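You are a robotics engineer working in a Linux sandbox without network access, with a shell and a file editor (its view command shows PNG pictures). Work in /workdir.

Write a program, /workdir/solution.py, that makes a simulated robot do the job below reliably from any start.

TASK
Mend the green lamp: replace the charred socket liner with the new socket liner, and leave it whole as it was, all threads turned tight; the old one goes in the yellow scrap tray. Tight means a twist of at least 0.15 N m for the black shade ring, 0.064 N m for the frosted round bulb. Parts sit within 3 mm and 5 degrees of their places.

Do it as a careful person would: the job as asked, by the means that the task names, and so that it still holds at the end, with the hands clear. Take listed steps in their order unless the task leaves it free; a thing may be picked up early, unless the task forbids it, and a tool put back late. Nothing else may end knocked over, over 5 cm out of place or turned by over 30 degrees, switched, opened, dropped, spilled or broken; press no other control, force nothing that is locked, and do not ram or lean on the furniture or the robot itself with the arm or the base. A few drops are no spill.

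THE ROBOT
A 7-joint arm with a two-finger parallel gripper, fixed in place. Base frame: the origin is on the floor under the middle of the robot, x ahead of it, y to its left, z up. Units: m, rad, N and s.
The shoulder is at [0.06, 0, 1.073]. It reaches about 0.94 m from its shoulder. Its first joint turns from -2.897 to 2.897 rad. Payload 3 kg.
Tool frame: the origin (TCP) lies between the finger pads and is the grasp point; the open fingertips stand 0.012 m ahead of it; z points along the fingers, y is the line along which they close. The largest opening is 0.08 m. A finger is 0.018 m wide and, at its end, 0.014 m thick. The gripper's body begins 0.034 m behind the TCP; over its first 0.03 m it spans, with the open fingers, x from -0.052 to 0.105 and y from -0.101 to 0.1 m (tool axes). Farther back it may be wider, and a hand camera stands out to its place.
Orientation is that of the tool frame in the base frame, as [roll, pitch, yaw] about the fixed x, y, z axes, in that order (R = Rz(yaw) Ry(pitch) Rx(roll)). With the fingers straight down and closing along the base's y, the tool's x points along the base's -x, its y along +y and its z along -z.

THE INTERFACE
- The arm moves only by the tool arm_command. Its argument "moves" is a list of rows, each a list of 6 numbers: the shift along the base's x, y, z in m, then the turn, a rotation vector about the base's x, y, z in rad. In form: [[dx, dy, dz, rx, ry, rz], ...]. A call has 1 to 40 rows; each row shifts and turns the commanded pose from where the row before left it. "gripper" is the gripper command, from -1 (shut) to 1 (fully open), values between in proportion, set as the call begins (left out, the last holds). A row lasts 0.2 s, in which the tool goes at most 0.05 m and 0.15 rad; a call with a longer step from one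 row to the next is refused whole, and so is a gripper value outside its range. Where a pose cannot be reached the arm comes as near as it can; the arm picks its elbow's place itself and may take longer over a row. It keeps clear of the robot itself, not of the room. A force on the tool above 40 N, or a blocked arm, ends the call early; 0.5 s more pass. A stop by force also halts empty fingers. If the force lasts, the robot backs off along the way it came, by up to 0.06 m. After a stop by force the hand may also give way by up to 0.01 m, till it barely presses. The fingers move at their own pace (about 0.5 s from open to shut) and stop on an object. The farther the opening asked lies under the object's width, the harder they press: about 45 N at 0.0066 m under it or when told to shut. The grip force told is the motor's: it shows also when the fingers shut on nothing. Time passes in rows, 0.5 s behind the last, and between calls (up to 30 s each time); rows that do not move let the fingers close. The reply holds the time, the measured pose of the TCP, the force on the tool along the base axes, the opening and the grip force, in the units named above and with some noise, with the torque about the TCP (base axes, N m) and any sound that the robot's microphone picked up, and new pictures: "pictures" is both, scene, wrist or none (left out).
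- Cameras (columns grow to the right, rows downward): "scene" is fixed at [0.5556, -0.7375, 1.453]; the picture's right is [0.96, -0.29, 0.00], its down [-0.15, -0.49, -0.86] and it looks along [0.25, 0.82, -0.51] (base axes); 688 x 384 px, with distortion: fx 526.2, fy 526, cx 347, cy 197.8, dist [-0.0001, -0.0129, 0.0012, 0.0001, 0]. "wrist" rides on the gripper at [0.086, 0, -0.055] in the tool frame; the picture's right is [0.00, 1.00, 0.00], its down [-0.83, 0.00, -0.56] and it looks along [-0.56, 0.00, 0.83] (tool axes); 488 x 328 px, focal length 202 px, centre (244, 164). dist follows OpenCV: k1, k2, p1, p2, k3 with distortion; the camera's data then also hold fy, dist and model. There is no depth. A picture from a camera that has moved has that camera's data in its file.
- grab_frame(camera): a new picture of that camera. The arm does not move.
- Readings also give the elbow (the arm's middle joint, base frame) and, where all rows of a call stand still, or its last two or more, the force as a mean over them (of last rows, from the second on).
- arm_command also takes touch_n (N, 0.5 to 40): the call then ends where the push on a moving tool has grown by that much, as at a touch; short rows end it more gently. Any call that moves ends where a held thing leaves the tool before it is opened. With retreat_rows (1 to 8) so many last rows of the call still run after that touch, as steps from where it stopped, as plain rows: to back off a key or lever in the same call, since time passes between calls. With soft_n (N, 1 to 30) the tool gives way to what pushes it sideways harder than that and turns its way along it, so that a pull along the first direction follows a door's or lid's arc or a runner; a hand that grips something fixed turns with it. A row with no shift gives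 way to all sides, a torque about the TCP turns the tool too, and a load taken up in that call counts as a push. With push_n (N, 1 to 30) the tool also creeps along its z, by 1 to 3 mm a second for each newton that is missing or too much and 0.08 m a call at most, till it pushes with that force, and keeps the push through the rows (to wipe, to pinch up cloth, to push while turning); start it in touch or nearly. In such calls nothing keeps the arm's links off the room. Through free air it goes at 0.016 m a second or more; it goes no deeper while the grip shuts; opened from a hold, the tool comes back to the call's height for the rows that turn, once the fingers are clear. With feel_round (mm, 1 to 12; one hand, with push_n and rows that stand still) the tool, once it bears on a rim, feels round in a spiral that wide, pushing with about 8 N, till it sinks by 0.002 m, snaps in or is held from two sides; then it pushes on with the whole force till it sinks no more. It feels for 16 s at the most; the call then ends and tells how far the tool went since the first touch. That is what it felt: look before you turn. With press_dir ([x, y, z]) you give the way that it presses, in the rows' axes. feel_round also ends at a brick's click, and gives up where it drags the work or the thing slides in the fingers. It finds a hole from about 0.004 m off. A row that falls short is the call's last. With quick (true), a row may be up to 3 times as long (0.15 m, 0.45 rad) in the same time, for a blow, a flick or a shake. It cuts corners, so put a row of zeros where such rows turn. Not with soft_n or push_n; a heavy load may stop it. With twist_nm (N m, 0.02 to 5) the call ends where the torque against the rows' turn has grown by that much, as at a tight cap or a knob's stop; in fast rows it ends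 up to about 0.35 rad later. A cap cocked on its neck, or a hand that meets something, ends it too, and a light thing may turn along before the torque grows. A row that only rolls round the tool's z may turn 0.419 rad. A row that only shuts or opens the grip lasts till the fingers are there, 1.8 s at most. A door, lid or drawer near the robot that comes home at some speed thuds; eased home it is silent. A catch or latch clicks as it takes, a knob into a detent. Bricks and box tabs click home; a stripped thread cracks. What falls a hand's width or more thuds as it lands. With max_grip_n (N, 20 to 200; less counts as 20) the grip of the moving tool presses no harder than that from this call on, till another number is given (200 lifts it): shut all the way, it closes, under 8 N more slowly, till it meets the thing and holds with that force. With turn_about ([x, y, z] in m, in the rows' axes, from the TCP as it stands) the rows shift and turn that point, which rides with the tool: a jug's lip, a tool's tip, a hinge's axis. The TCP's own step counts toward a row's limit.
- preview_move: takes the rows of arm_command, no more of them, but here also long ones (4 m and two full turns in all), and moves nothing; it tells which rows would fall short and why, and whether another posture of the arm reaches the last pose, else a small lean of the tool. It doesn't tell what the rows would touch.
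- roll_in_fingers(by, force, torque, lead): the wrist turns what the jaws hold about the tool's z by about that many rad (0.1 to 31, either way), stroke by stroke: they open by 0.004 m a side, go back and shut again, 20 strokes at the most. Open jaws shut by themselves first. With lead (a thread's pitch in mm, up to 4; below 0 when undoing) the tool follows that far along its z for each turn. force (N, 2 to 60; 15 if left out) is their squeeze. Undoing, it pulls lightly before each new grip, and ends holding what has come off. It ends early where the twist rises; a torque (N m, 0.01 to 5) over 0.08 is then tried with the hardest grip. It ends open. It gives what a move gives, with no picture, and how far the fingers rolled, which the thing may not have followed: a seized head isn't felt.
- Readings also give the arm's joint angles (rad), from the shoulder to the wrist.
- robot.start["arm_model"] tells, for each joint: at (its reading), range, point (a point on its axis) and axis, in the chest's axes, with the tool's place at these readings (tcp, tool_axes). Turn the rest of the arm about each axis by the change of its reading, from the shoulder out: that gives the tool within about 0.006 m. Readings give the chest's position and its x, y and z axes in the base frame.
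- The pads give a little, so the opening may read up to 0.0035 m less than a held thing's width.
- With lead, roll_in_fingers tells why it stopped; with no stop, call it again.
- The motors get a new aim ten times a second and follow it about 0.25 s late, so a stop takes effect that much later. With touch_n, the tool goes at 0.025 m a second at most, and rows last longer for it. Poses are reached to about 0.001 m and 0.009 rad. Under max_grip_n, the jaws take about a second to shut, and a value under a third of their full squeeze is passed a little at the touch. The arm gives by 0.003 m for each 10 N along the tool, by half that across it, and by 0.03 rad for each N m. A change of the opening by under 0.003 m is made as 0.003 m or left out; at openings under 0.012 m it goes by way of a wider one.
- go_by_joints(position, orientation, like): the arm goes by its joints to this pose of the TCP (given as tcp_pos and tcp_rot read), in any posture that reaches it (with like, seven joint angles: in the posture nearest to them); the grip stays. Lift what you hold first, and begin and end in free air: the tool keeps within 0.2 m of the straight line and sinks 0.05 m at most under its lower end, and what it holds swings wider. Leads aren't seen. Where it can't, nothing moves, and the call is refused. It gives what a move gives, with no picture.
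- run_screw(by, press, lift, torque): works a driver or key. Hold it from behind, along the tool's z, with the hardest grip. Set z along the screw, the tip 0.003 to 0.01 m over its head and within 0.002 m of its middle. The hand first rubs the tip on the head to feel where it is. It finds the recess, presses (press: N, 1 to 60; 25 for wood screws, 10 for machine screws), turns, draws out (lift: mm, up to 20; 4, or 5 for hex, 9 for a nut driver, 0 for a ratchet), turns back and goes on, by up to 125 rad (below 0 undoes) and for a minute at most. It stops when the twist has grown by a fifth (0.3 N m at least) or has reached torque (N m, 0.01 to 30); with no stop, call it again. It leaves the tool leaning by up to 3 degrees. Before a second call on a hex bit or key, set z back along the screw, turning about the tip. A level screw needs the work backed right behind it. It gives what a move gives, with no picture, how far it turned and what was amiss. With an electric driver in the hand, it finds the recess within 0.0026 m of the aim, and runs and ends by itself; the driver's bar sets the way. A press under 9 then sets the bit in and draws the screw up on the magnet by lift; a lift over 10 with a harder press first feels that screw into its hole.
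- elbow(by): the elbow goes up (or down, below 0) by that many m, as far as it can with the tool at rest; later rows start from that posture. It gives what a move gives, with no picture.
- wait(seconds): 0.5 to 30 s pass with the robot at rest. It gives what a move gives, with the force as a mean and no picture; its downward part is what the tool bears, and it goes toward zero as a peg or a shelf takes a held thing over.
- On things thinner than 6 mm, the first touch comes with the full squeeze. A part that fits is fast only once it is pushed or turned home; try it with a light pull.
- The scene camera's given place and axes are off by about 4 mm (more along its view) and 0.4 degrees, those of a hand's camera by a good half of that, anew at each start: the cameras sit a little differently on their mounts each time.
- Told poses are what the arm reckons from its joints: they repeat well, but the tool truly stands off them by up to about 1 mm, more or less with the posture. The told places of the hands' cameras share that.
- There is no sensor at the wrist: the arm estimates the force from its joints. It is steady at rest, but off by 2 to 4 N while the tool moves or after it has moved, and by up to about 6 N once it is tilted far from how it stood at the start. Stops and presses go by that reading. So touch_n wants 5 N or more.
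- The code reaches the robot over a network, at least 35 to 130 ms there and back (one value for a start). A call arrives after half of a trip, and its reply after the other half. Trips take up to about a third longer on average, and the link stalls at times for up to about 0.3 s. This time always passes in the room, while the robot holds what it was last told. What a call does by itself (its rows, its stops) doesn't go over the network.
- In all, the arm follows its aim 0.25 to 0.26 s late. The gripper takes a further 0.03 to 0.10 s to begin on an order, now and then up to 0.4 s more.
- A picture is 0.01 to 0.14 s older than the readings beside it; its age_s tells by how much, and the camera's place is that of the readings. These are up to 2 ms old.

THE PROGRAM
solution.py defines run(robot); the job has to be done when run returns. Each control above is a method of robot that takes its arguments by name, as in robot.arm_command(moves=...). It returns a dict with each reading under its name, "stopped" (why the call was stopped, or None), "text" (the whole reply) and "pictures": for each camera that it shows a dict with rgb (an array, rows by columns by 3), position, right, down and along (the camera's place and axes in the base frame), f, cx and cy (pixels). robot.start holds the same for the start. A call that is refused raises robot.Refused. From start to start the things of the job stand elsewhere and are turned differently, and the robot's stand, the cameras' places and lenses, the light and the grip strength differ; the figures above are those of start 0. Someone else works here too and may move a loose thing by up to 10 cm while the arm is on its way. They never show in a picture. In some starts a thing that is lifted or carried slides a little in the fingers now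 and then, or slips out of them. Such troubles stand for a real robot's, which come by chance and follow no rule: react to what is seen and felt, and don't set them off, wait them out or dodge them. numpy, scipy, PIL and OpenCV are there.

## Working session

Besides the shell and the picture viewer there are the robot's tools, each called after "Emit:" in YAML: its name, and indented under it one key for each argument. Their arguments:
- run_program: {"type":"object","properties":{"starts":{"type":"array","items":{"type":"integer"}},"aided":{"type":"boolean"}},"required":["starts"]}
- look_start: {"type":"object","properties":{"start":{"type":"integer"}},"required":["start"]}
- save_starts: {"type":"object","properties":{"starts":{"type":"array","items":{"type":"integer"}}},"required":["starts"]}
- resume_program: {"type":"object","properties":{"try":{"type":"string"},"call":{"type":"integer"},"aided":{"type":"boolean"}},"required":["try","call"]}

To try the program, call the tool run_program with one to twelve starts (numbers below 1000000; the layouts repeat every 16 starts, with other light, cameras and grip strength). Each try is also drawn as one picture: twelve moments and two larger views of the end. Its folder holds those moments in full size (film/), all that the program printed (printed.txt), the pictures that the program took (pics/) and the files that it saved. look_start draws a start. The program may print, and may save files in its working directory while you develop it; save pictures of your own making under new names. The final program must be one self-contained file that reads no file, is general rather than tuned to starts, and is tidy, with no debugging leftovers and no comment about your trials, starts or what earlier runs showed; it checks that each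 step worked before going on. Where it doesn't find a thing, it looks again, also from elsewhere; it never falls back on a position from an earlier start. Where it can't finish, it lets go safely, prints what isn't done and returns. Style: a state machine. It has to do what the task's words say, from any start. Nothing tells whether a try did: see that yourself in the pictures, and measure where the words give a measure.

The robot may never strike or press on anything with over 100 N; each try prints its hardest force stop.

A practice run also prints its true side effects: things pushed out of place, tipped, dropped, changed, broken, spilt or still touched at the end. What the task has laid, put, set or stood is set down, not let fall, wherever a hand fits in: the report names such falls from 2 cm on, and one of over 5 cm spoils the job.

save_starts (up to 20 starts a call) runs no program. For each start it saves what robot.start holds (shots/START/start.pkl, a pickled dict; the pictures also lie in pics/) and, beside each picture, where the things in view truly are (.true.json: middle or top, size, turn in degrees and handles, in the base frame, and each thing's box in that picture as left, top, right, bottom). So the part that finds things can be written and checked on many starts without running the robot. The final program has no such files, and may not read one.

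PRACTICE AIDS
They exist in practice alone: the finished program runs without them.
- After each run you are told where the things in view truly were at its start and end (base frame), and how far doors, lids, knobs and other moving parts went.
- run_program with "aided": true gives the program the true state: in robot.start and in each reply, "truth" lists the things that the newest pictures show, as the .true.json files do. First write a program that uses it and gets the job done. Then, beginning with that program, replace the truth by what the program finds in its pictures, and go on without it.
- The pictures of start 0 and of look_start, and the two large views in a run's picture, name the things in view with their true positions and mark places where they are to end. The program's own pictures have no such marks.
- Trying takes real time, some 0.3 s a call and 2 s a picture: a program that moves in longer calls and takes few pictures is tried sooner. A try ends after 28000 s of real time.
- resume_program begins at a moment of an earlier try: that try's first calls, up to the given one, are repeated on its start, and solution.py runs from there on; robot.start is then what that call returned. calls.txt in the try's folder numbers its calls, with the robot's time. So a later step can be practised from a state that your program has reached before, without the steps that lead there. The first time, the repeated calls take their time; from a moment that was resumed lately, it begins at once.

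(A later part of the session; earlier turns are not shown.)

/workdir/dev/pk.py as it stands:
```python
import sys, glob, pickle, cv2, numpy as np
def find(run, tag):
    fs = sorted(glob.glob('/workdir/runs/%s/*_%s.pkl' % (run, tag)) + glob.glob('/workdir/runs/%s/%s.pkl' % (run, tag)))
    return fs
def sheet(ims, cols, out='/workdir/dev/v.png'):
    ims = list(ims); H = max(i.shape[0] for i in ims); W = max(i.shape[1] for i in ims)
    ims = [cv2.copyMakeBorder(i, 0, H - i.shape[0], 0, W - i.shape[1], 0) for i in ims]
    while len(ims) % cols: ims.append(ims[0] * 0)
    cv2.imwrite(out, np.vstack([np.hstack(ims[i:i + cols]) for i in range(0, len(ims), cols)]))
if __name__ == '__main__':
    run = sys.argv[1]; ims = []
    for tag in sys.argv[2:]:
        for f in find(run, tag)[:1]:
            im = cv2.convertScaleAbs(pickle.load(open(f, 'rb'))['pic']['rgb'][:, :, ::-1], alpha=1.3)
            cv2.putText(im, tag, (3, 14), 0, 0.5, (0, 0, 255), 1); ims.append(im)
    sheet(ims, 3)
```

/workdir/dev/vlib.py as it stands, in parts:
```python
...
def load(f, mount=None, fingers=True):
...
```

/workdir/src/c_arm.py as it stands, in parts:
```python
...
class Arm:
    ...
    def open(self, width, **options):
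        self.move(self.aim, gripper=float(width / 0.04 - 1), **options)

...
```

View /workdir/start0/pics/000_scene.png

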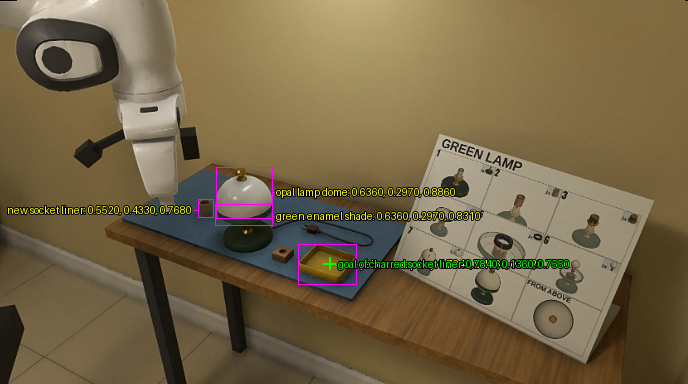

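```bash
cd /workdir; python dev/pk.py 021_start0 over cal calt dome_up bulb_hover bulb_up bulb_there unit_hover unit_up old_hover old_up tray_hover; cat runs/021_start0/log.txt | cut -c1-200
```

```text
over         t=2 w=0.0800 new [0.552 0.433 0.768] rel [-157  126  282] yaw 11.0 tilt 0
cal          t=6 w=0.0800 dome [0.636 0.297 0.886] rel [ 0  0 79] yaw -45.0 tilt 0
cal          t=9 w=0.0800 dome [0.636 0.297 0.886] rel [ 0  1 79] yaw -45.0 tilt 0
cal          t=12 w=0.0800 dome [0.636 0.297 0.886] rel [-1  0 79] yaw -45.0 tilt 0
dome tilt 0.0
dome_hover   t=17 w=0.0560 dome [0.636 0.297 0.886] rel [ 0  0 80] yaw -45.0 tilt 0
dome_at      t=18 w=0.0560 dome [0.636 0.297 0.886] rel [ 0  0 37] yaw -45.0 tilt 0
dome_grip    t=20 w=0.0222 dome [0.636 0.297 0.886] rel [ 0  0 37] yaw -45.0 tilt 0
dome_up      t=22 w=0.0222 dome [0.637 0.297 0.958] rel [ 0  0 37] yaw -45.0 tilt 0
dome_there   t=24 w=0.0222 dome [0.613 0.514 0.825] rel [-1  0 38] yaw -29.0 tilt 0
   t=27 [0.6127, 0.5141, 0.8365, 0.7486, 0.001, 0.0016] 0.0222 [0.5, 1.6, 3.0] stopped in row 8: the force on the tool changed by as much a []
   t=28 [0.6126, 0.5141, 0.8365, 0.7486, -0.0, 0.0016] 0.0222 [0.7, 2.1, 2.6] stopped in row 3: the force on the tool changed by as much a []
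dome_left    t=30 w=0.0563 dome [0.613 0.514 0.798] rel [-1  0 83] yaw -29.0 tilt 0
bulb_hover   t=33 w=0.0563 bulb [0.636 0.297 0.861] rel [-1  0 73] yaw -45.0 tilt 0
bulb_hover2  t=35 w=0.0563 bulb [0.636 0.297 0.861] rel [-1  0 73] yaw -45.0 tilt 0
bulb_hover3  t=38 w=0.0563 bulb [0.636 0.297 0.861] rel [-1  1 73] yaw -45.0 tilt 0
bulb_at      t=39 w=0.0643 bulb [0.636 0.297 0.861] rel [ 0  0 15] yaw -45.0 tilt 0
   t=106 [0.6357, 0.2968, 0.8885, 4.2196, 0.001, 0.0076] 0.043 [1.5, 1.6, 1.6] it has come off its thread and is still held ['fingers rolled: -17.802']
it has come off its thread and is still held
bulb_free    t=106 w=0.0430 bulb [0.636 0.297 0.873] rel [ 0  0 16] yaw -103.0 tilt 0
bulb_up      t=107 w=0.0425 bulb [0.636 0.297 0.897] rel [ 0  0 15] yaw -103.0 tilt 0
bulb_turned  t=110 w=0.0425 bulb [0.636 0.296 0.897] rel [ 0  0 15] yaw 150.0 tilt 1
bulb_there   t=112 w=0.0425 bulb [0.7   0.197 0.83 ] rel [ 1  0 16] yaw 150.0 tilt 0
   t=116 [0.6997, 0.1992, 0.8046, 2.3566, 0.003, -0.0016] 0.0425 [2.5, 1.9, 3.7] stopped in row 9: the force on the tool changed by as much a []
   t=117 [0.6998, 0.1991, 0.8046, 2.3566, 0.003, -0.0016] 0.0425 [0.8, 1.4, 2.4] stopped in row 2: the force on the tool changed by as much a []
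bulb_down    t=118 w=0.0625 bulb [0.7   0.199 0.789] rel [ 0  0 16] yaw 150.0 tilt 0
bulb_left    t=119 w=0.0625 bulb [0.7   0.199 0.789] rel [ 0 -1 81] yaw 150.0 tilt 0
unit_hover   t=122 w=0.0625 shade [0.636 0.297 0.831] rel [-1  0 58] yaw -45.0 tilt 0
   t=125 [0.6357, 0.2957, 0.8333, 0.7926, 0.0, -0.0036] 0.0595 [1.4, 0.4, 3.3] stopped in row 4: the force on the tool changed by as much a []
   t=126 [0.6357, 0.2957, 0.8332, 0.7906, -0.0, -0.0016] 0.0595 [0.4, 0.5, 2.0] stopped in row 2: the force on the tool changed by as much a []
unit_at      t=127 w=0.0595 shade [0.636 0.297 0.831] rel [-1  1  2] yaw -45.0 tilt 0
unit_grip    t=129 w=0.0490 shade [0.636 0.297 0.831] rel [-1  0  2] yaw -45.0 tilt 0
   t=131 [0.6359, 0.2963, 0.8461, 0.7926, -0.0, -0.0016] 0.049 [1.4, 2.6, 0.0]  ['heard: pop']
unit_up      t=132 w=0.0490 shade [0.636 0.297 0.878] rel [-1  0  2] yaw -45.0 tilt 0
unit spot (np.float64(0.08849587575233338), array([0.38851263, 0.4737767 , 0.782     ]))
unit_there   t=135 w=0.0490 shade [0.389 0.473 0.808] rel [-1  0  2] yaw -45.0 tilt 0
   t=137 [0.3883, 0.4725, 0.7792, 0.7926, 0.0, -0.0036] 0.049 [1.0, 1.1, 2.8] stopped in row 9: the force on the tool changed by as much a []
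   t=138 [0.3881, 0.4722, 0.7792, 0.7926, 0.0, -0.0036] 0.049 [0.6, 0.2, 3.3] stopped in row 2: the force on the tool changed by as much a []
unit_left    t=141 w=0.0600 shade [0.389 0.473 0.777] rel [-1  0 93] yaw -45.0 tilt 0
old_hover    t=144 w=0.0600 charred [0.636 0.297 0.822] rel [-1  1 58] yaw -45.0 tilt 0
old_grip     t=148 w=0.0285 charred [0.636 0.297 0.823] rel [-1  0  1] yaw -45.0 tilt 0
old_up       t=149 w=0.0285 charred [0.636 0.297 0.874] rel [-1  0  1] yaw -45.0 tilt 0
tray_hover   t=154 w=0.0285 tray [0.784 0.136 0.762] rel [  0   0 113] yaw -45.0 tilt 0
old_there    t=155 w=0.0285 charred [0.785 0.137 0.809] rel [0 0 1] yaw 44.0 tilt 0
   t=158 [0.7851, 0.1374, 0.7737, 2.3526, -0.002, 0.0036] 0.0285 [1.0, 2.2, 4.0] stopped in row 10: the force on the tool changed by as much  []
   t=159 [0.7851, 0.1372, 0.7737, 2.3526, -0.002, 0.0036] 0.0285 [1.5, 0.5, 3.8] stopped in row 2: the force on the tool changed by as much a []
old_left     t=162 w=0.0365 charred [0.785 0.138 0.772] rel [ -1  -2 108] yaw 44.0 tilt 0
core         t=165 w=0.0365 new [0.552 0.433 0.768] rel [-35 155 118] yaw 11.0 tilt 0
new_hover    t=167 w=0.0515 new [0.552 0.433 0.768] rel [  1   0 107] yaw 11.0 tilt 0
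new_hover    t=168 w=0.0515 new [0.552 0.433 0.768] rel [  1  -1 107] yaw 11.0 tilt 0
new_hover2   t=169 w=0.0515 new [0.552 0.433 0.768] rel [ 1 -1 52] yaw 11.0 tilt 0
new_at       t=170 w=0.0515 new [0.552 0.433 0.768] rel [1 0 2] yaw 11.0 tilt 0
new_grip     t=173 w=0.0280 new [0.552 0.434 0.769] rel [0 0 1] yaw 10.0 tilt 0
new_up       t=175 w=0.0280 new [0.552 0.433 0.875] rel [1 0 0] yaw 10.0 tilt 0
new_there    t=177 w=0.0280 new [0.636 0.297 0.874] rel [1 1 1] yaw 10.0 tilt 0
   t=181 [0.6369, 0.2975, 0.823, 0.7836, -0.002, 0.0036] 0.0285 [1.4, 2.5, 1.4] stopped in row 13: the force on the tool changed by as much  []
   t=182 [0.6368, 0.2974, 0.823, 0.7836, -0.002, 0.0036] 0.0285 [0.5, 1.4, 2.3] stopped in row 2: the force on the tool changed by as much a []
new_left     t=184 w=0.0505 new [0.636 0.297 0.822] rel [ 1 -1 58] yaw 10.0 tilt 0
unit2_hover  t=187 w=0.0605 shade [0.389 0.473 0.777] rel [ 1 -1 93] yaw -45.0 tilt 0
   t=191 [0.3887, 0.4738, 0.7793, 0.7836, -0.002, 0.0036] 0.0605 [1.8, 1.7, 2.0] stopped in row 4: the force on the tool changed by as much a []
   t=192 [0.3886, 0.4737, 0.7792, 0.7836, -0.002, 0.0036] 0.0605 [1.0, 1.9, 1.4] stopped in row 2: the force on the tool changed by as much a []
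unit2_grip   t=194 w=0.0490 shade [0.389 0.473 0.777] rel [0 0 3] yaw -45.0 tilt 0
   t=196 [0.3887, 0.4731, 0.8557, 0.7856, 0.005, -0.0016] 0.0 [2.6, 1.8, 1.2] stopped in row 5: the held thing left the tool; the commande []
trouble      t=196 w=0.0000 shade [0.388 0.474 0.777] rel [ 0  1 79] yaw -44.0 tilt 0
NOTE t=196 SETBACK unit_on stopped in row 5: the held thing left the tool; th tcp [0.389 0.473 0.856] shade [0.388 0.474 0.777] tilt 0 heard: pop
unit2_hover  t=201 w=0.0602 shade [0.388 0.474 0.777] rel [ 0  0 93] yaw -44.0 tilt 0
   t=204 [0.3879, 0.4744, 0.7795, 0.7836, -0.002, -0.0016] 0.0602 [1.5, 1.2, 1.5] stopped in row 5: the force on the tool changed by as much a []
   t=205 [0.3879, 0.4745, 0.7794, 0.7836, -0.002, -0.0016] 0.0602 [1.7, 0.4, 3.3] stopped in row 2: the force on the tool changed by as much a []
unit2_grip   t=207 w=0.0490 shade [0.388 0.474 0.777] rel [0 0 3] yaw -45.0 tilt 0
unit2_up     t=209 w=0.0490 shade [0.388 0.474 0.882] rel [0 0 3] yaw -45.0 tilt 0
unit2_there  t=212 w=0.0490 shade [0.637 0.297 0.881] rel [0 0 4] yaw -45.0 tilt 0
   t=216 [0.6359, 0.2969, 0.8356, 0.7836, -0.0, -0.0036] 0.049 [0.6, 1.7, 3.5] stopped in row 13: the force on the tool changed by as much  []
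   t=217 [0.6359, 0.2969, 0.8356, 0.7836, -0.0, -0.0036] 0.049 [-0.1, 1.1, 2.5] stopped in row 3: the force on the tool changed by as much a []
   t=219 [0.6365, 0.297, 0.8344, 0.7836, -0.0, -0.0046] 0.049 [1.1, 1.0, 3.3] stopped in row 7: the force on the tool changed by as much a ['heard: snap']
unit2_in     t=219 w=0.0490 shade [0.636 0.297 0.831] rel [0 0 3] yaw -45.0 tilt 0
NOTE t=219 push heard: snap [0.636 0.297 0.825]
   t=225 [0.6361, 0.2964, 0.8359, 0.9336, -0.003, 0.0036] 0.0478 [0.2, 1.9, 1.1] stopped in row 4: the torque grew by the amount asked; the c []
ring         t=225 w=0.0478 shell [0.636 0.297 0.825] rel [ 0  0 11] yaw -48.0 tilt 0
ring turned -0.15200000000000058 -53.0 -45.0
   t=226 [0.6361, 0.2965, 0.8359, 0.8356, -0.002, 0.0036] 0.0478 [1.7, 1.6, 0.8] stopped in row 3: the torque grew by the amount asked; the c []
ring         t=226 w=0.0478 shell [0.636 0.297 0.825] rel [ 0  0 11] yaw -51.0 tilt 0
ring turned -0.09799999999999953 -59.0 -45.0
unit2_left   t=228 w=0.0597 shade [0.636 0.297 0.831] rel [-1  0 59] yaw -51.0 tilt 0
bulb2_hover  t=232 w=0.0597 bulb [0.7   0.199 0.789] rel [ 0  0 91] yaw 150.0 tilt 0
bulb2_grip   t=235 w=0.0428 bulb [0.7   0.199 0.789] rel [ 1  0 15] yaw 150.0 tilt 0
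bulb2_up     t=237 w=0.0428 bulb [0.7   0.199 0.895] rel [ 1  0 16] yaw 150.0 tilt 0
bulb2_there  t=239 w=0.0428 bulb [0.636 0.297 0.895] rel [ 1  0 15] yaw 150.0 tilt 0
   t=242 [0.6361, 0.2971, 0.8835, 2.3616, 0.003, 0.0004] 0.0428 [1.1, 2.9, 3.5] stopped in row 8: the force on the tool changed by as much a []
   t=243 [0.6361, 0.2971, 0.8835, 2.3616, 0.003, 0.0004] 0.0428 [1.3, 2.5, 3.8] stopped in row 2: the force on the tool changed by as much a []
bulb2_in     t=243 w=0.0428 bulb [0.636 0.297 0.868] rel [ 0  0 15] yaw 150.0 tilt 0
   t=306 [0.6367, 0.2967, 0.8771, 0.2756, -0.0, -0.0136] 0.065 [0.5, 2.2, 1.2] the twist at the wrist rose to the torque asked for ['fingers rolled: 15.481']
the twist at the wrist rose to the torque asked for
bulb2_rolled t=306 w=0.0650 bulb [0.636 0.297 0.861] rel [ 1  1 16] yaw -28.0 tilt 0
base [0.636 0.297 0.795] -46.0
   t=311 [0.6362, 0.2971, 0.8766, 1.2606, -0.002, -0.0006] 0.043 [0.1, 3.0, 0.6] stopped in row 2: the torque grew by the amount asked; the c []
bulbtw       t=311 w=0.0430 bulb [0.636 0.297 0.861] rel [ 0  0 16] yaw -29.0 tilt 0
bulb turned 0.12 -0.012999999999999456 [0.636 0.297 0.795] -46.0
   t=312 [0.6362, 0.2971, 0.8766, 1.2446, -0.002, 0.0004] 0.043 [2.6, 2.9, 0.4] stopped in row 2: the torque grew by the amount asked; the c []
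bulbtw       t=312 w=0.0430 bulb [0.636 0.297 0.861] rel [ 0  0 16] yaw -30.0 tilt 0
bulb turned 0.12 -0.01600000000000046 [0.636 0.297 0.795] -46.0
bulb2_left   t=316 w=0.0620 bulb [0.636 0.297 0.861] rel [ 0  1 79] yaw -30.0 tilt 0
dome2_hover  t=319 w=0.0560 dome [0.613 0.514 0.798] rel [-1 -1 83] yaw -29.0 tilt 0
dome2_grip   t=321 w=0.0227 dome [0.613 0.514 0.799] rel [ 0  0 36] yaw -30.0 tilt 0
dome2_up     t=322 w=0.0227 dome [0.613 0.514 0.859] rel [ 0  1 36] yaw -30.0 tilt 0
dome2_there  t=325 w=0.0227 dome [0.636 0.296 0.96 ] rel [ 0  0 36] yaw -45.0 tilt 0
dome2_low    t=327 w=0.0227 dome [0.637 0.297 0.908] rel [ 0  0 37] yaw -45.0 tilt 0
   t=329 [0.6365, 0.298, 0.9222, 0.4816, 0.002, 0.0004] 0.0227 [2.6, 1.8, 1.8] stopped in row 6: the force on the tool changed by as much a []
   t=330 [0.6365, 0.298, 0.9222, 0.4816, 0.003, 0.0004] 0.0227 [0.7, 2.3, 3.0] stopped in row 2: the force on the tool changed by as much a []
end          t=333 w=0.0558 dome [0.637 0.298 0.886] rel [-1  0 89] yaw -45.0 tilt 0
end2         t=335 w=0.0558 dome [0.637 0.298 0.886] rel [-65   0 107] yaw -45.0 tilt 0
```

View /workdir/dev/v.png

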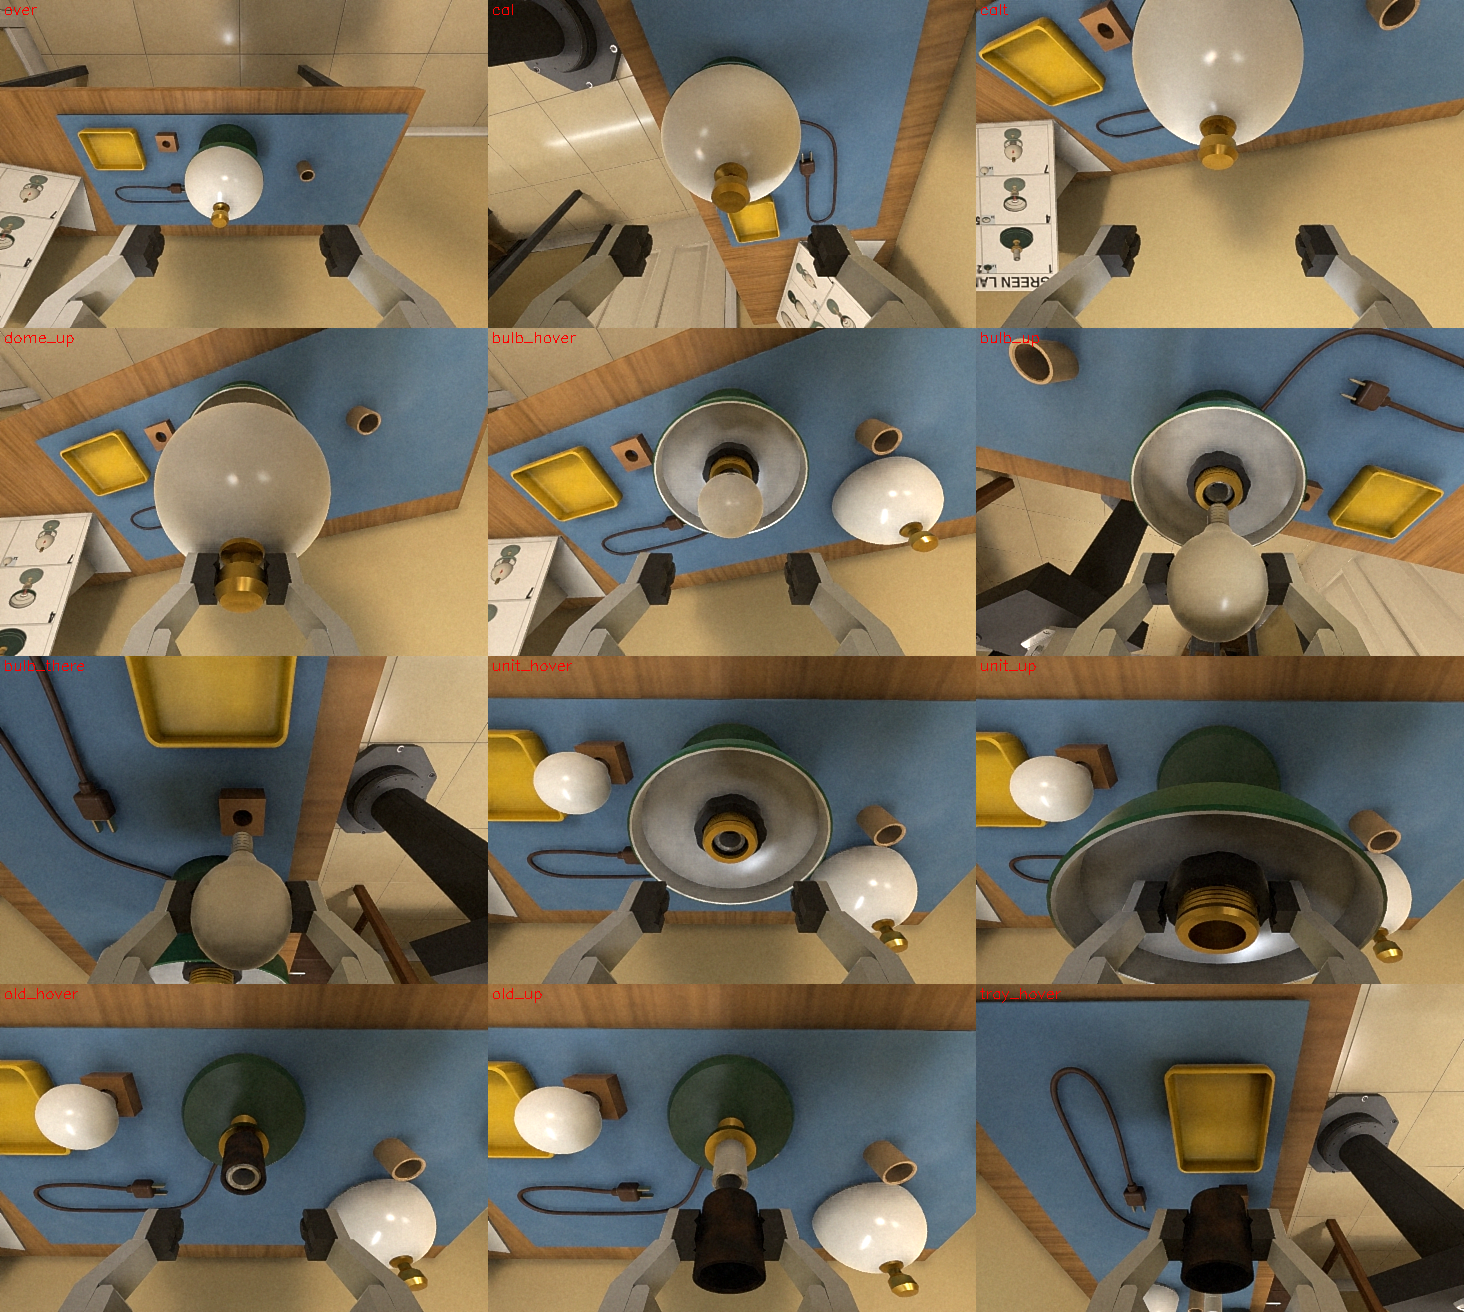

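```bash
cd /workdir; cat dev/dbg.py dev/mk2.sh; for i in 18 19; do echo "--- e$i"; cat dev/e$i.py; done; cut -c1-220 runs/025_start3/printed.txt | head -60; ls runs/025_start3 runs/021_start0 | head -40; tail -5 runs/021_start0/calls.txt
```

```text
import pickle
U = np.array([1, -1, 0]) / 2 ** .5; V = np.array([1, 1, 0]) / 2 ** .5
class Dbg(Arm):
    def __init__(s, robot):
        s.T = {}; s.n = 0; s.quiet = False
        if 'arm_model' not in robot.start:
            st = pickle.load(open('/workdir/shots/0/start.pkl', 'rb')); robot.start['arm_model'] = st['arm_model']
        super().__init__(robot)
    def take(s, r):
        for t in r.get('truth') or []:
            if 'centre' in t and 'size' in t: s.T[t['name']] = t
    def tr(s, k): return [t for n, t in s.T.items() if k in n][0]
    def P(s, k): return np.array(s.tr(k)['centre'])
    def show(s, tag, *ks, save=False):
        if ks or save:
            r = s.robot.grab_frame(camera='wrist'); s.take(r)
            if save:
                pickle.dump({'pic': r['pictures']['wrist'], 'truth': dict(s.T), 'at': s.at, 'w': s.width, 'tag': tag}, open('%s.pkl' % tag, 'wb'))
                cv2.imwrite('%s.png' % tag, r['pictures']['wrist']['rgb'][:, :, ::-1])
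        print('%-8s t=%.1f' % (tag, s.reply['time']), np.round(s.at, 4).tolist(), 'F', s.force.tolist(), 'w', s.width, s.stopped[:50], s.heard, *['| %s %s y%s t%s' % (k, s.P(k).tolist(), s.tr(k)['yaw'], s.tr(k)['tilt']) for k in ks]); s.heard = ''
    def wait(s, t=0.6): s.read(s.robot.wait(seconds=t))
#!/bin/sh
cd /workdir && cat src/a_head.py src/c_arm.py dev/dbg.py $1 > solution.py && python -c "import ast;ast.parse(open('solution.py').read())"
--- e18
def run(robot):
    a = Dbg(robot); a.wait(); a.show('start', 'base', 'shell')
    home = a.aim.copy()
    # twist under a pull of about 7 N
    a.move(raised(home, 0.0027)); a.wait(); a.show('pull', 'base', 'shell')
    h = a.aim.copy()
    a.move(pose(h, h[3] - 0.25), turn=0.05); a.wait(); a.show('twist', 'base', 'shell', 'ring')
    # rock under the same pull
    h = a.aim.copy()
    for ang in (0.02, 0.04, 0.06):
        a.move(pose(h, h[3], ang), pose(h, h[3], -ang), h, turn=0.03); a.wait(); a.show('rock t', 'base', 'shell')
        a.move(pose(h, h[3], 0, ang), pose(h, h[3], 0, -ang), h, turn=0.03); a.wait(); a.show('rock r', 'base', 'shell')
    a.move(raised(a.aim, 0.005)); a.wait(); a.show('up', 'base', 'shell')
--- e19
def run(robot):
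    a = Dbg(robot); a.wait(); a.show('start', 'base', 'shell')
    home = a.aim.copy()
    for dz in (0.001, 0.002, 0.003):
        a.move(raised(home, dz)); a.wait(); a.show('pull %.3f' % dz)
        h = a.aim.copy()
        for ang in (0.01, 0.02, 0.03):
            for sg in (1, -1):
                a.move(pose(h, h[3], 0, sg * ang), turn=0.03); m = a.reply['moment']; pop = 'pop' in a.heard
                a.show('r %.2f' % (sg * ang), 'base'); print('      M', m)
                if pop: return
        a.move(h)
start    t=131.0 [0.5298, 0.3316, 0.8332, 0.7866, -0.007, 0.0006] F [-0.2, -0.5, 1.1] w 0.0493   | base [0.53, 0.332, 0.795] y-45.0 t0 | shell [0.53, 0.332, 0.825] y-45.0 t0
pull 0.001 t=134.0 [0.5298, 0.3316, 0.8332, 0.7866, -0.007, 0.0006] F [0.1, -0.7, -2.1] w 0.0493  
r 0.01   t=135.0 [0.5298, 0.3316, 0.8333, 0.7866, -0.0, 0.0026] F [0.9, -0.5, -3.0] w 0.0493   | base [0.53, 0.332, 0.795] y-45.0 t0
      M [-0.11, 0.04, -0.02]
r -0.01  t=136.0 [0.5298, 0.3316, 0.8333, 0.7866, 0.003, -0.0016] F [-0.1, -0.9, -2.4] w 0.0493   | base [0.53, 0.332, 0.795] y-45.0 t0
      M [0.07, 0.18, -0.07]
r 0.02   t=137.2 [0.5303, 0.3316, 0.8359, 0.7886, 0.006, 0.0176] F [-1.5, -1.7, -1.5] w 0.0493  heard: pop | base [0.53, 0.332, 0.795] y-45.0 t0
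      M [0.15, -0.07, 0.12]
runs/021_start0:
01_over.pkl
02_cal.pkl
03_cal.pkl
04_cal.pkl
05_calt.pkl
06_dome_hover.pkl
07_dome_at.pkl
08_dome_grip.pkl
09_dome_up.pkl
10_dome_there.pkl
11_dome_left.pkl
12_bulb_hover.pkl
13_bulb_hover2.pkl
14_bulb_hover3.pkl
15_bulb_at.pkl
16_bulb_free.pkl
17_bulb_up.pkl
18_bulb_turned.pkl
19_bulb_there.pkl
20_bulb_down.pkl
21_bulb_left.pkl
22_unit_hover.pkl
23_unit_at.pkl
24_unit_grip.pkl
25_unit_up.pkl
26_unit_there.pkl
27_unit_left.pkl
28_old_hover.pkl
29_old_grip.pkl
30_old_up.pkl
31_tray_hover.pkl
32_old_there.pkl
33_old_left.pkl
34_core.pkl
35_new_hover.pkl
36_new_hover.pkl
37_new_hover2.pkl
38_new_at.pkl
39_new_grip.pkl
194 331.4 s arm_command
195 332.6 s arm_command
196 332.6 s grab_frame
197 334.6 s arm_command
198 334.6 s grab_frame
```

Emit:
save_starts:
  starts: [1000,1001,1002,1003,1004,1005,1006,1007,1008,1009,1010,1011,1012,1013,1014,1015]

```text
shots/1000: start.pkl, pics/000_scene.true.json, pics/000_wrist.true.json
shots/1001: start.pkl, pics/000_scene.true.json, pics/000_wrist.true.json
shots/1002: start.pkl, pics/000_scene.true.json, pics/000_wrist.true.json
shots/1003: start.pkl, pics/000_scene.true.json, pics/000_wrist.true.json
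shots/1004: start.pkl, pics/000_scene.true.json, pics/000_wrist.true.json
shots/1005: start.pkl, pics/000_scene.true.json, pics/000_wrist.true.json
shots/1006: start.pkl, pics/000_scene.true.json, pics/000_wrist.true.json
shots/1007: start.pkl, pics/000_scene.true.json, pics/000_wrist.true.json
shots/1008: start.pkl, pics/000_scene.true.json, pics/000_wrist.true.json
shots/1009: start.pkl, pics/000_scene.true.json, pics/000_wrist.true.json
shots/1010: start.pkl, pics/000_scene.true.json, pics/000_wrist.true.json
shots/1011: start.pkl, pics/000_scene.true.json, pics/000_wrist.true.json
shots/1012: start.pkl, pics/000_scene.true.json, pics/000_wrist.true.json
shots/1013: start.pkl, pics/000_scene.true.json, pics/000_wrist.true.json
shots/1014: start.pkl, pics/000_scene.true.json, pics/000_wrist.true.json
shots/1015: start.pkl, pics/000_scene.true.json, pics/000_wrist.true.json
```

```bash
cd /workdir; cat > dev/v7.py <<'EOF'
from vlib import *
import json
ims=[]
for s in range(1000,1016):
    st=pickle.load(open('/workdir/shots/%d/start.pkl'%s,'rb'))
    v=View(st['pictures']['scene']); m=v.blue(); c=largest_patch(m)
    T=json.load(open('/workdir/shots/%d/pics/000_scene.true.json'%s)); T=T if isinstance(T,list) else T.get('things',T)
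    T0=json.load(open('/workdir/shots/%d/pics/000_scene.true.json'%(s%16))); T0=T0 if isinstance(T0,list) else T0.get('things',T0)
    g=lambda T,k:[np.array(t['centre']) for t in T if k in t['name'] and 'centre' in t]
    L=g(T,'dome')[0]; hull=cv2.convexHull(c)[:,0]
    pts=np.array([v.on_level(p,0.773) for p in hull]); r=cv2.minAreaRect(pts[:,:2].astype(np.float32))
    mid=np.r_[r[0],0]-L; n=g(T,'new'); n0=g(T0,'new')
    print(s,s%16,L,g(T0,'dome')[0],'liner',[np.round([(x-L)@U,(x-L)@V,x[2]],3) for x in n],[np.round([(x-L)@U,(x-L)@V],3) for x in n0],'mid',np.round([mid@U,mid@V],3),np.round(r[1],2),round(r[2]))
    im=st['pictures']['scene']['rgb'][:,:,::-1].copy(); cv2.drawContours(im,[c],-1,(0,0,255),1); ims.append(cv2.resize(im,None,fx=.56,fy=.56,interpolation=cv2.INTER_AREA))
sheet(ims,4)
EOF
cd dev; python v7.py
```

```text
1000 8 [0.6  0.33 0.89] [0.6  0.33 0.89] liner [array([-0.13, -0.09,  0.76])] [array([-0.13, -0.09])] mid [0.03 0.02] [0.3  0.61] 44
1001 9 [0.64 0.44 0.89] [0.64 0.44 0.89] liner [array([-0.22, -0.03,  0.77])] [array([-0.22, -0.03])] mid [0.05 0.03] [0.28 0.6 ] 45
1002 10 [0.6  0.4  0.89] [0.6  0.4  0.89] liner [array([-0.19,  0.04,  0.77])] [array([-0.19,  0.04])] mid [0.02 0.02] [0.31 0.61] 44
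1003 11 [0.71 0.44 0.89] [0.71 0.44 0.89] liner [array([-0.19, -0.02,  0.77])] [array([-0.19, -0.02])] mid [0.03 0.04] [0.29 0.6 ] 46
1004 12 [0.74 0.4  0.89] [0.74 0.4  0.89] liner [array([-0.22, -0.04,  0.77])] [array([-0.22, -0.04])] mid [ 0.05 -0.01] [0.28 0.58] 45
1005 13 [0.6  0.4  0.89] [0.6  0.4  0.89] liner [array([-0.18, -0.04,  0.77])] [array([-0.18, -0.04])] mid [0.01 0.06] [0.29 0.63] 45
1006 14 [0.67 0.47 0.89] [0.67 0.47 0.89] liner [array([-0.1 ,  0.02,  0.77])] [array([-0.1 ,  0.02])] mid [-0.01  0.04] [0.29 0.6 ] 45
1007 15 [0.64 0.51 0.89] [0.64 0.51 0.89] liner [array([-0.17, -0.01,  0.77])] [array([-0.17, -0.01])] mid [-0.04  0.03] [0.28 0.6 ] 45
1008 0 [0.64 0.3  0.89] [0.64 0.3  0.89] liner [array([-0.16,  0.04,  0.77])] [array([-0.16,  0.04])] mid [0.04 0.02] [0.28 0.59] 45
1009 1 [0.6  0.33 0.89] [0.6  0.33 0.89] liner [array([-0.14,  0.07,  0.77])] [array([-0.14,  0.07])] mid [-0.07  0.01] [0.28 0.6 ] 45
1010 2 [0.64 0.37 0.89] [0.64 0.37 0.89] liner [array([-0.12,  0.02,  0.77])] [array([-0.12,  0.02])] mid [0.03 0.05] [0.29 0.61] 45
1011 3 [0.53 0.33 0.89] [0.53 0.33 0.89] liner [array([-0.09,  0.05,  0.77])] [array([-0.09,  0.05])] mid [-0.05  0.04] [0.29 0.61] 45
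1012 4 [0.64 0.51 0.89] [0.64 0.51 0.89] liner [array([-0.16, -0.03,  0.77])] [array([-0.16, -0.03])] mid [0.02 0.05] [0.29 0.61] 45
1013 5 [0.67 0.47 0.89] [0.67 0.47 0.89] liner [array([-0.2 , -0.03,  0.77])] [array([-0.2 , -0.03])] mid [0.02 0.05] [0.29 0.62] 44
1014 6 [0.6  0.33 0.89] [0.6  0.33 0.89] liner [array([-0.13,  0.01,  0.77])] [array([-0.13,  0.01])] mid [0.01 0.06] [0.3  0.62] 45
1015 7 [0.49 0.37 0.89] [0.49 0.37 0.89] liner [array([-0.09, -0.03,  0.77])] [array([-0.09, -0.03])] mid [0.04 0.01] [0.28 0.6 ] 45
```

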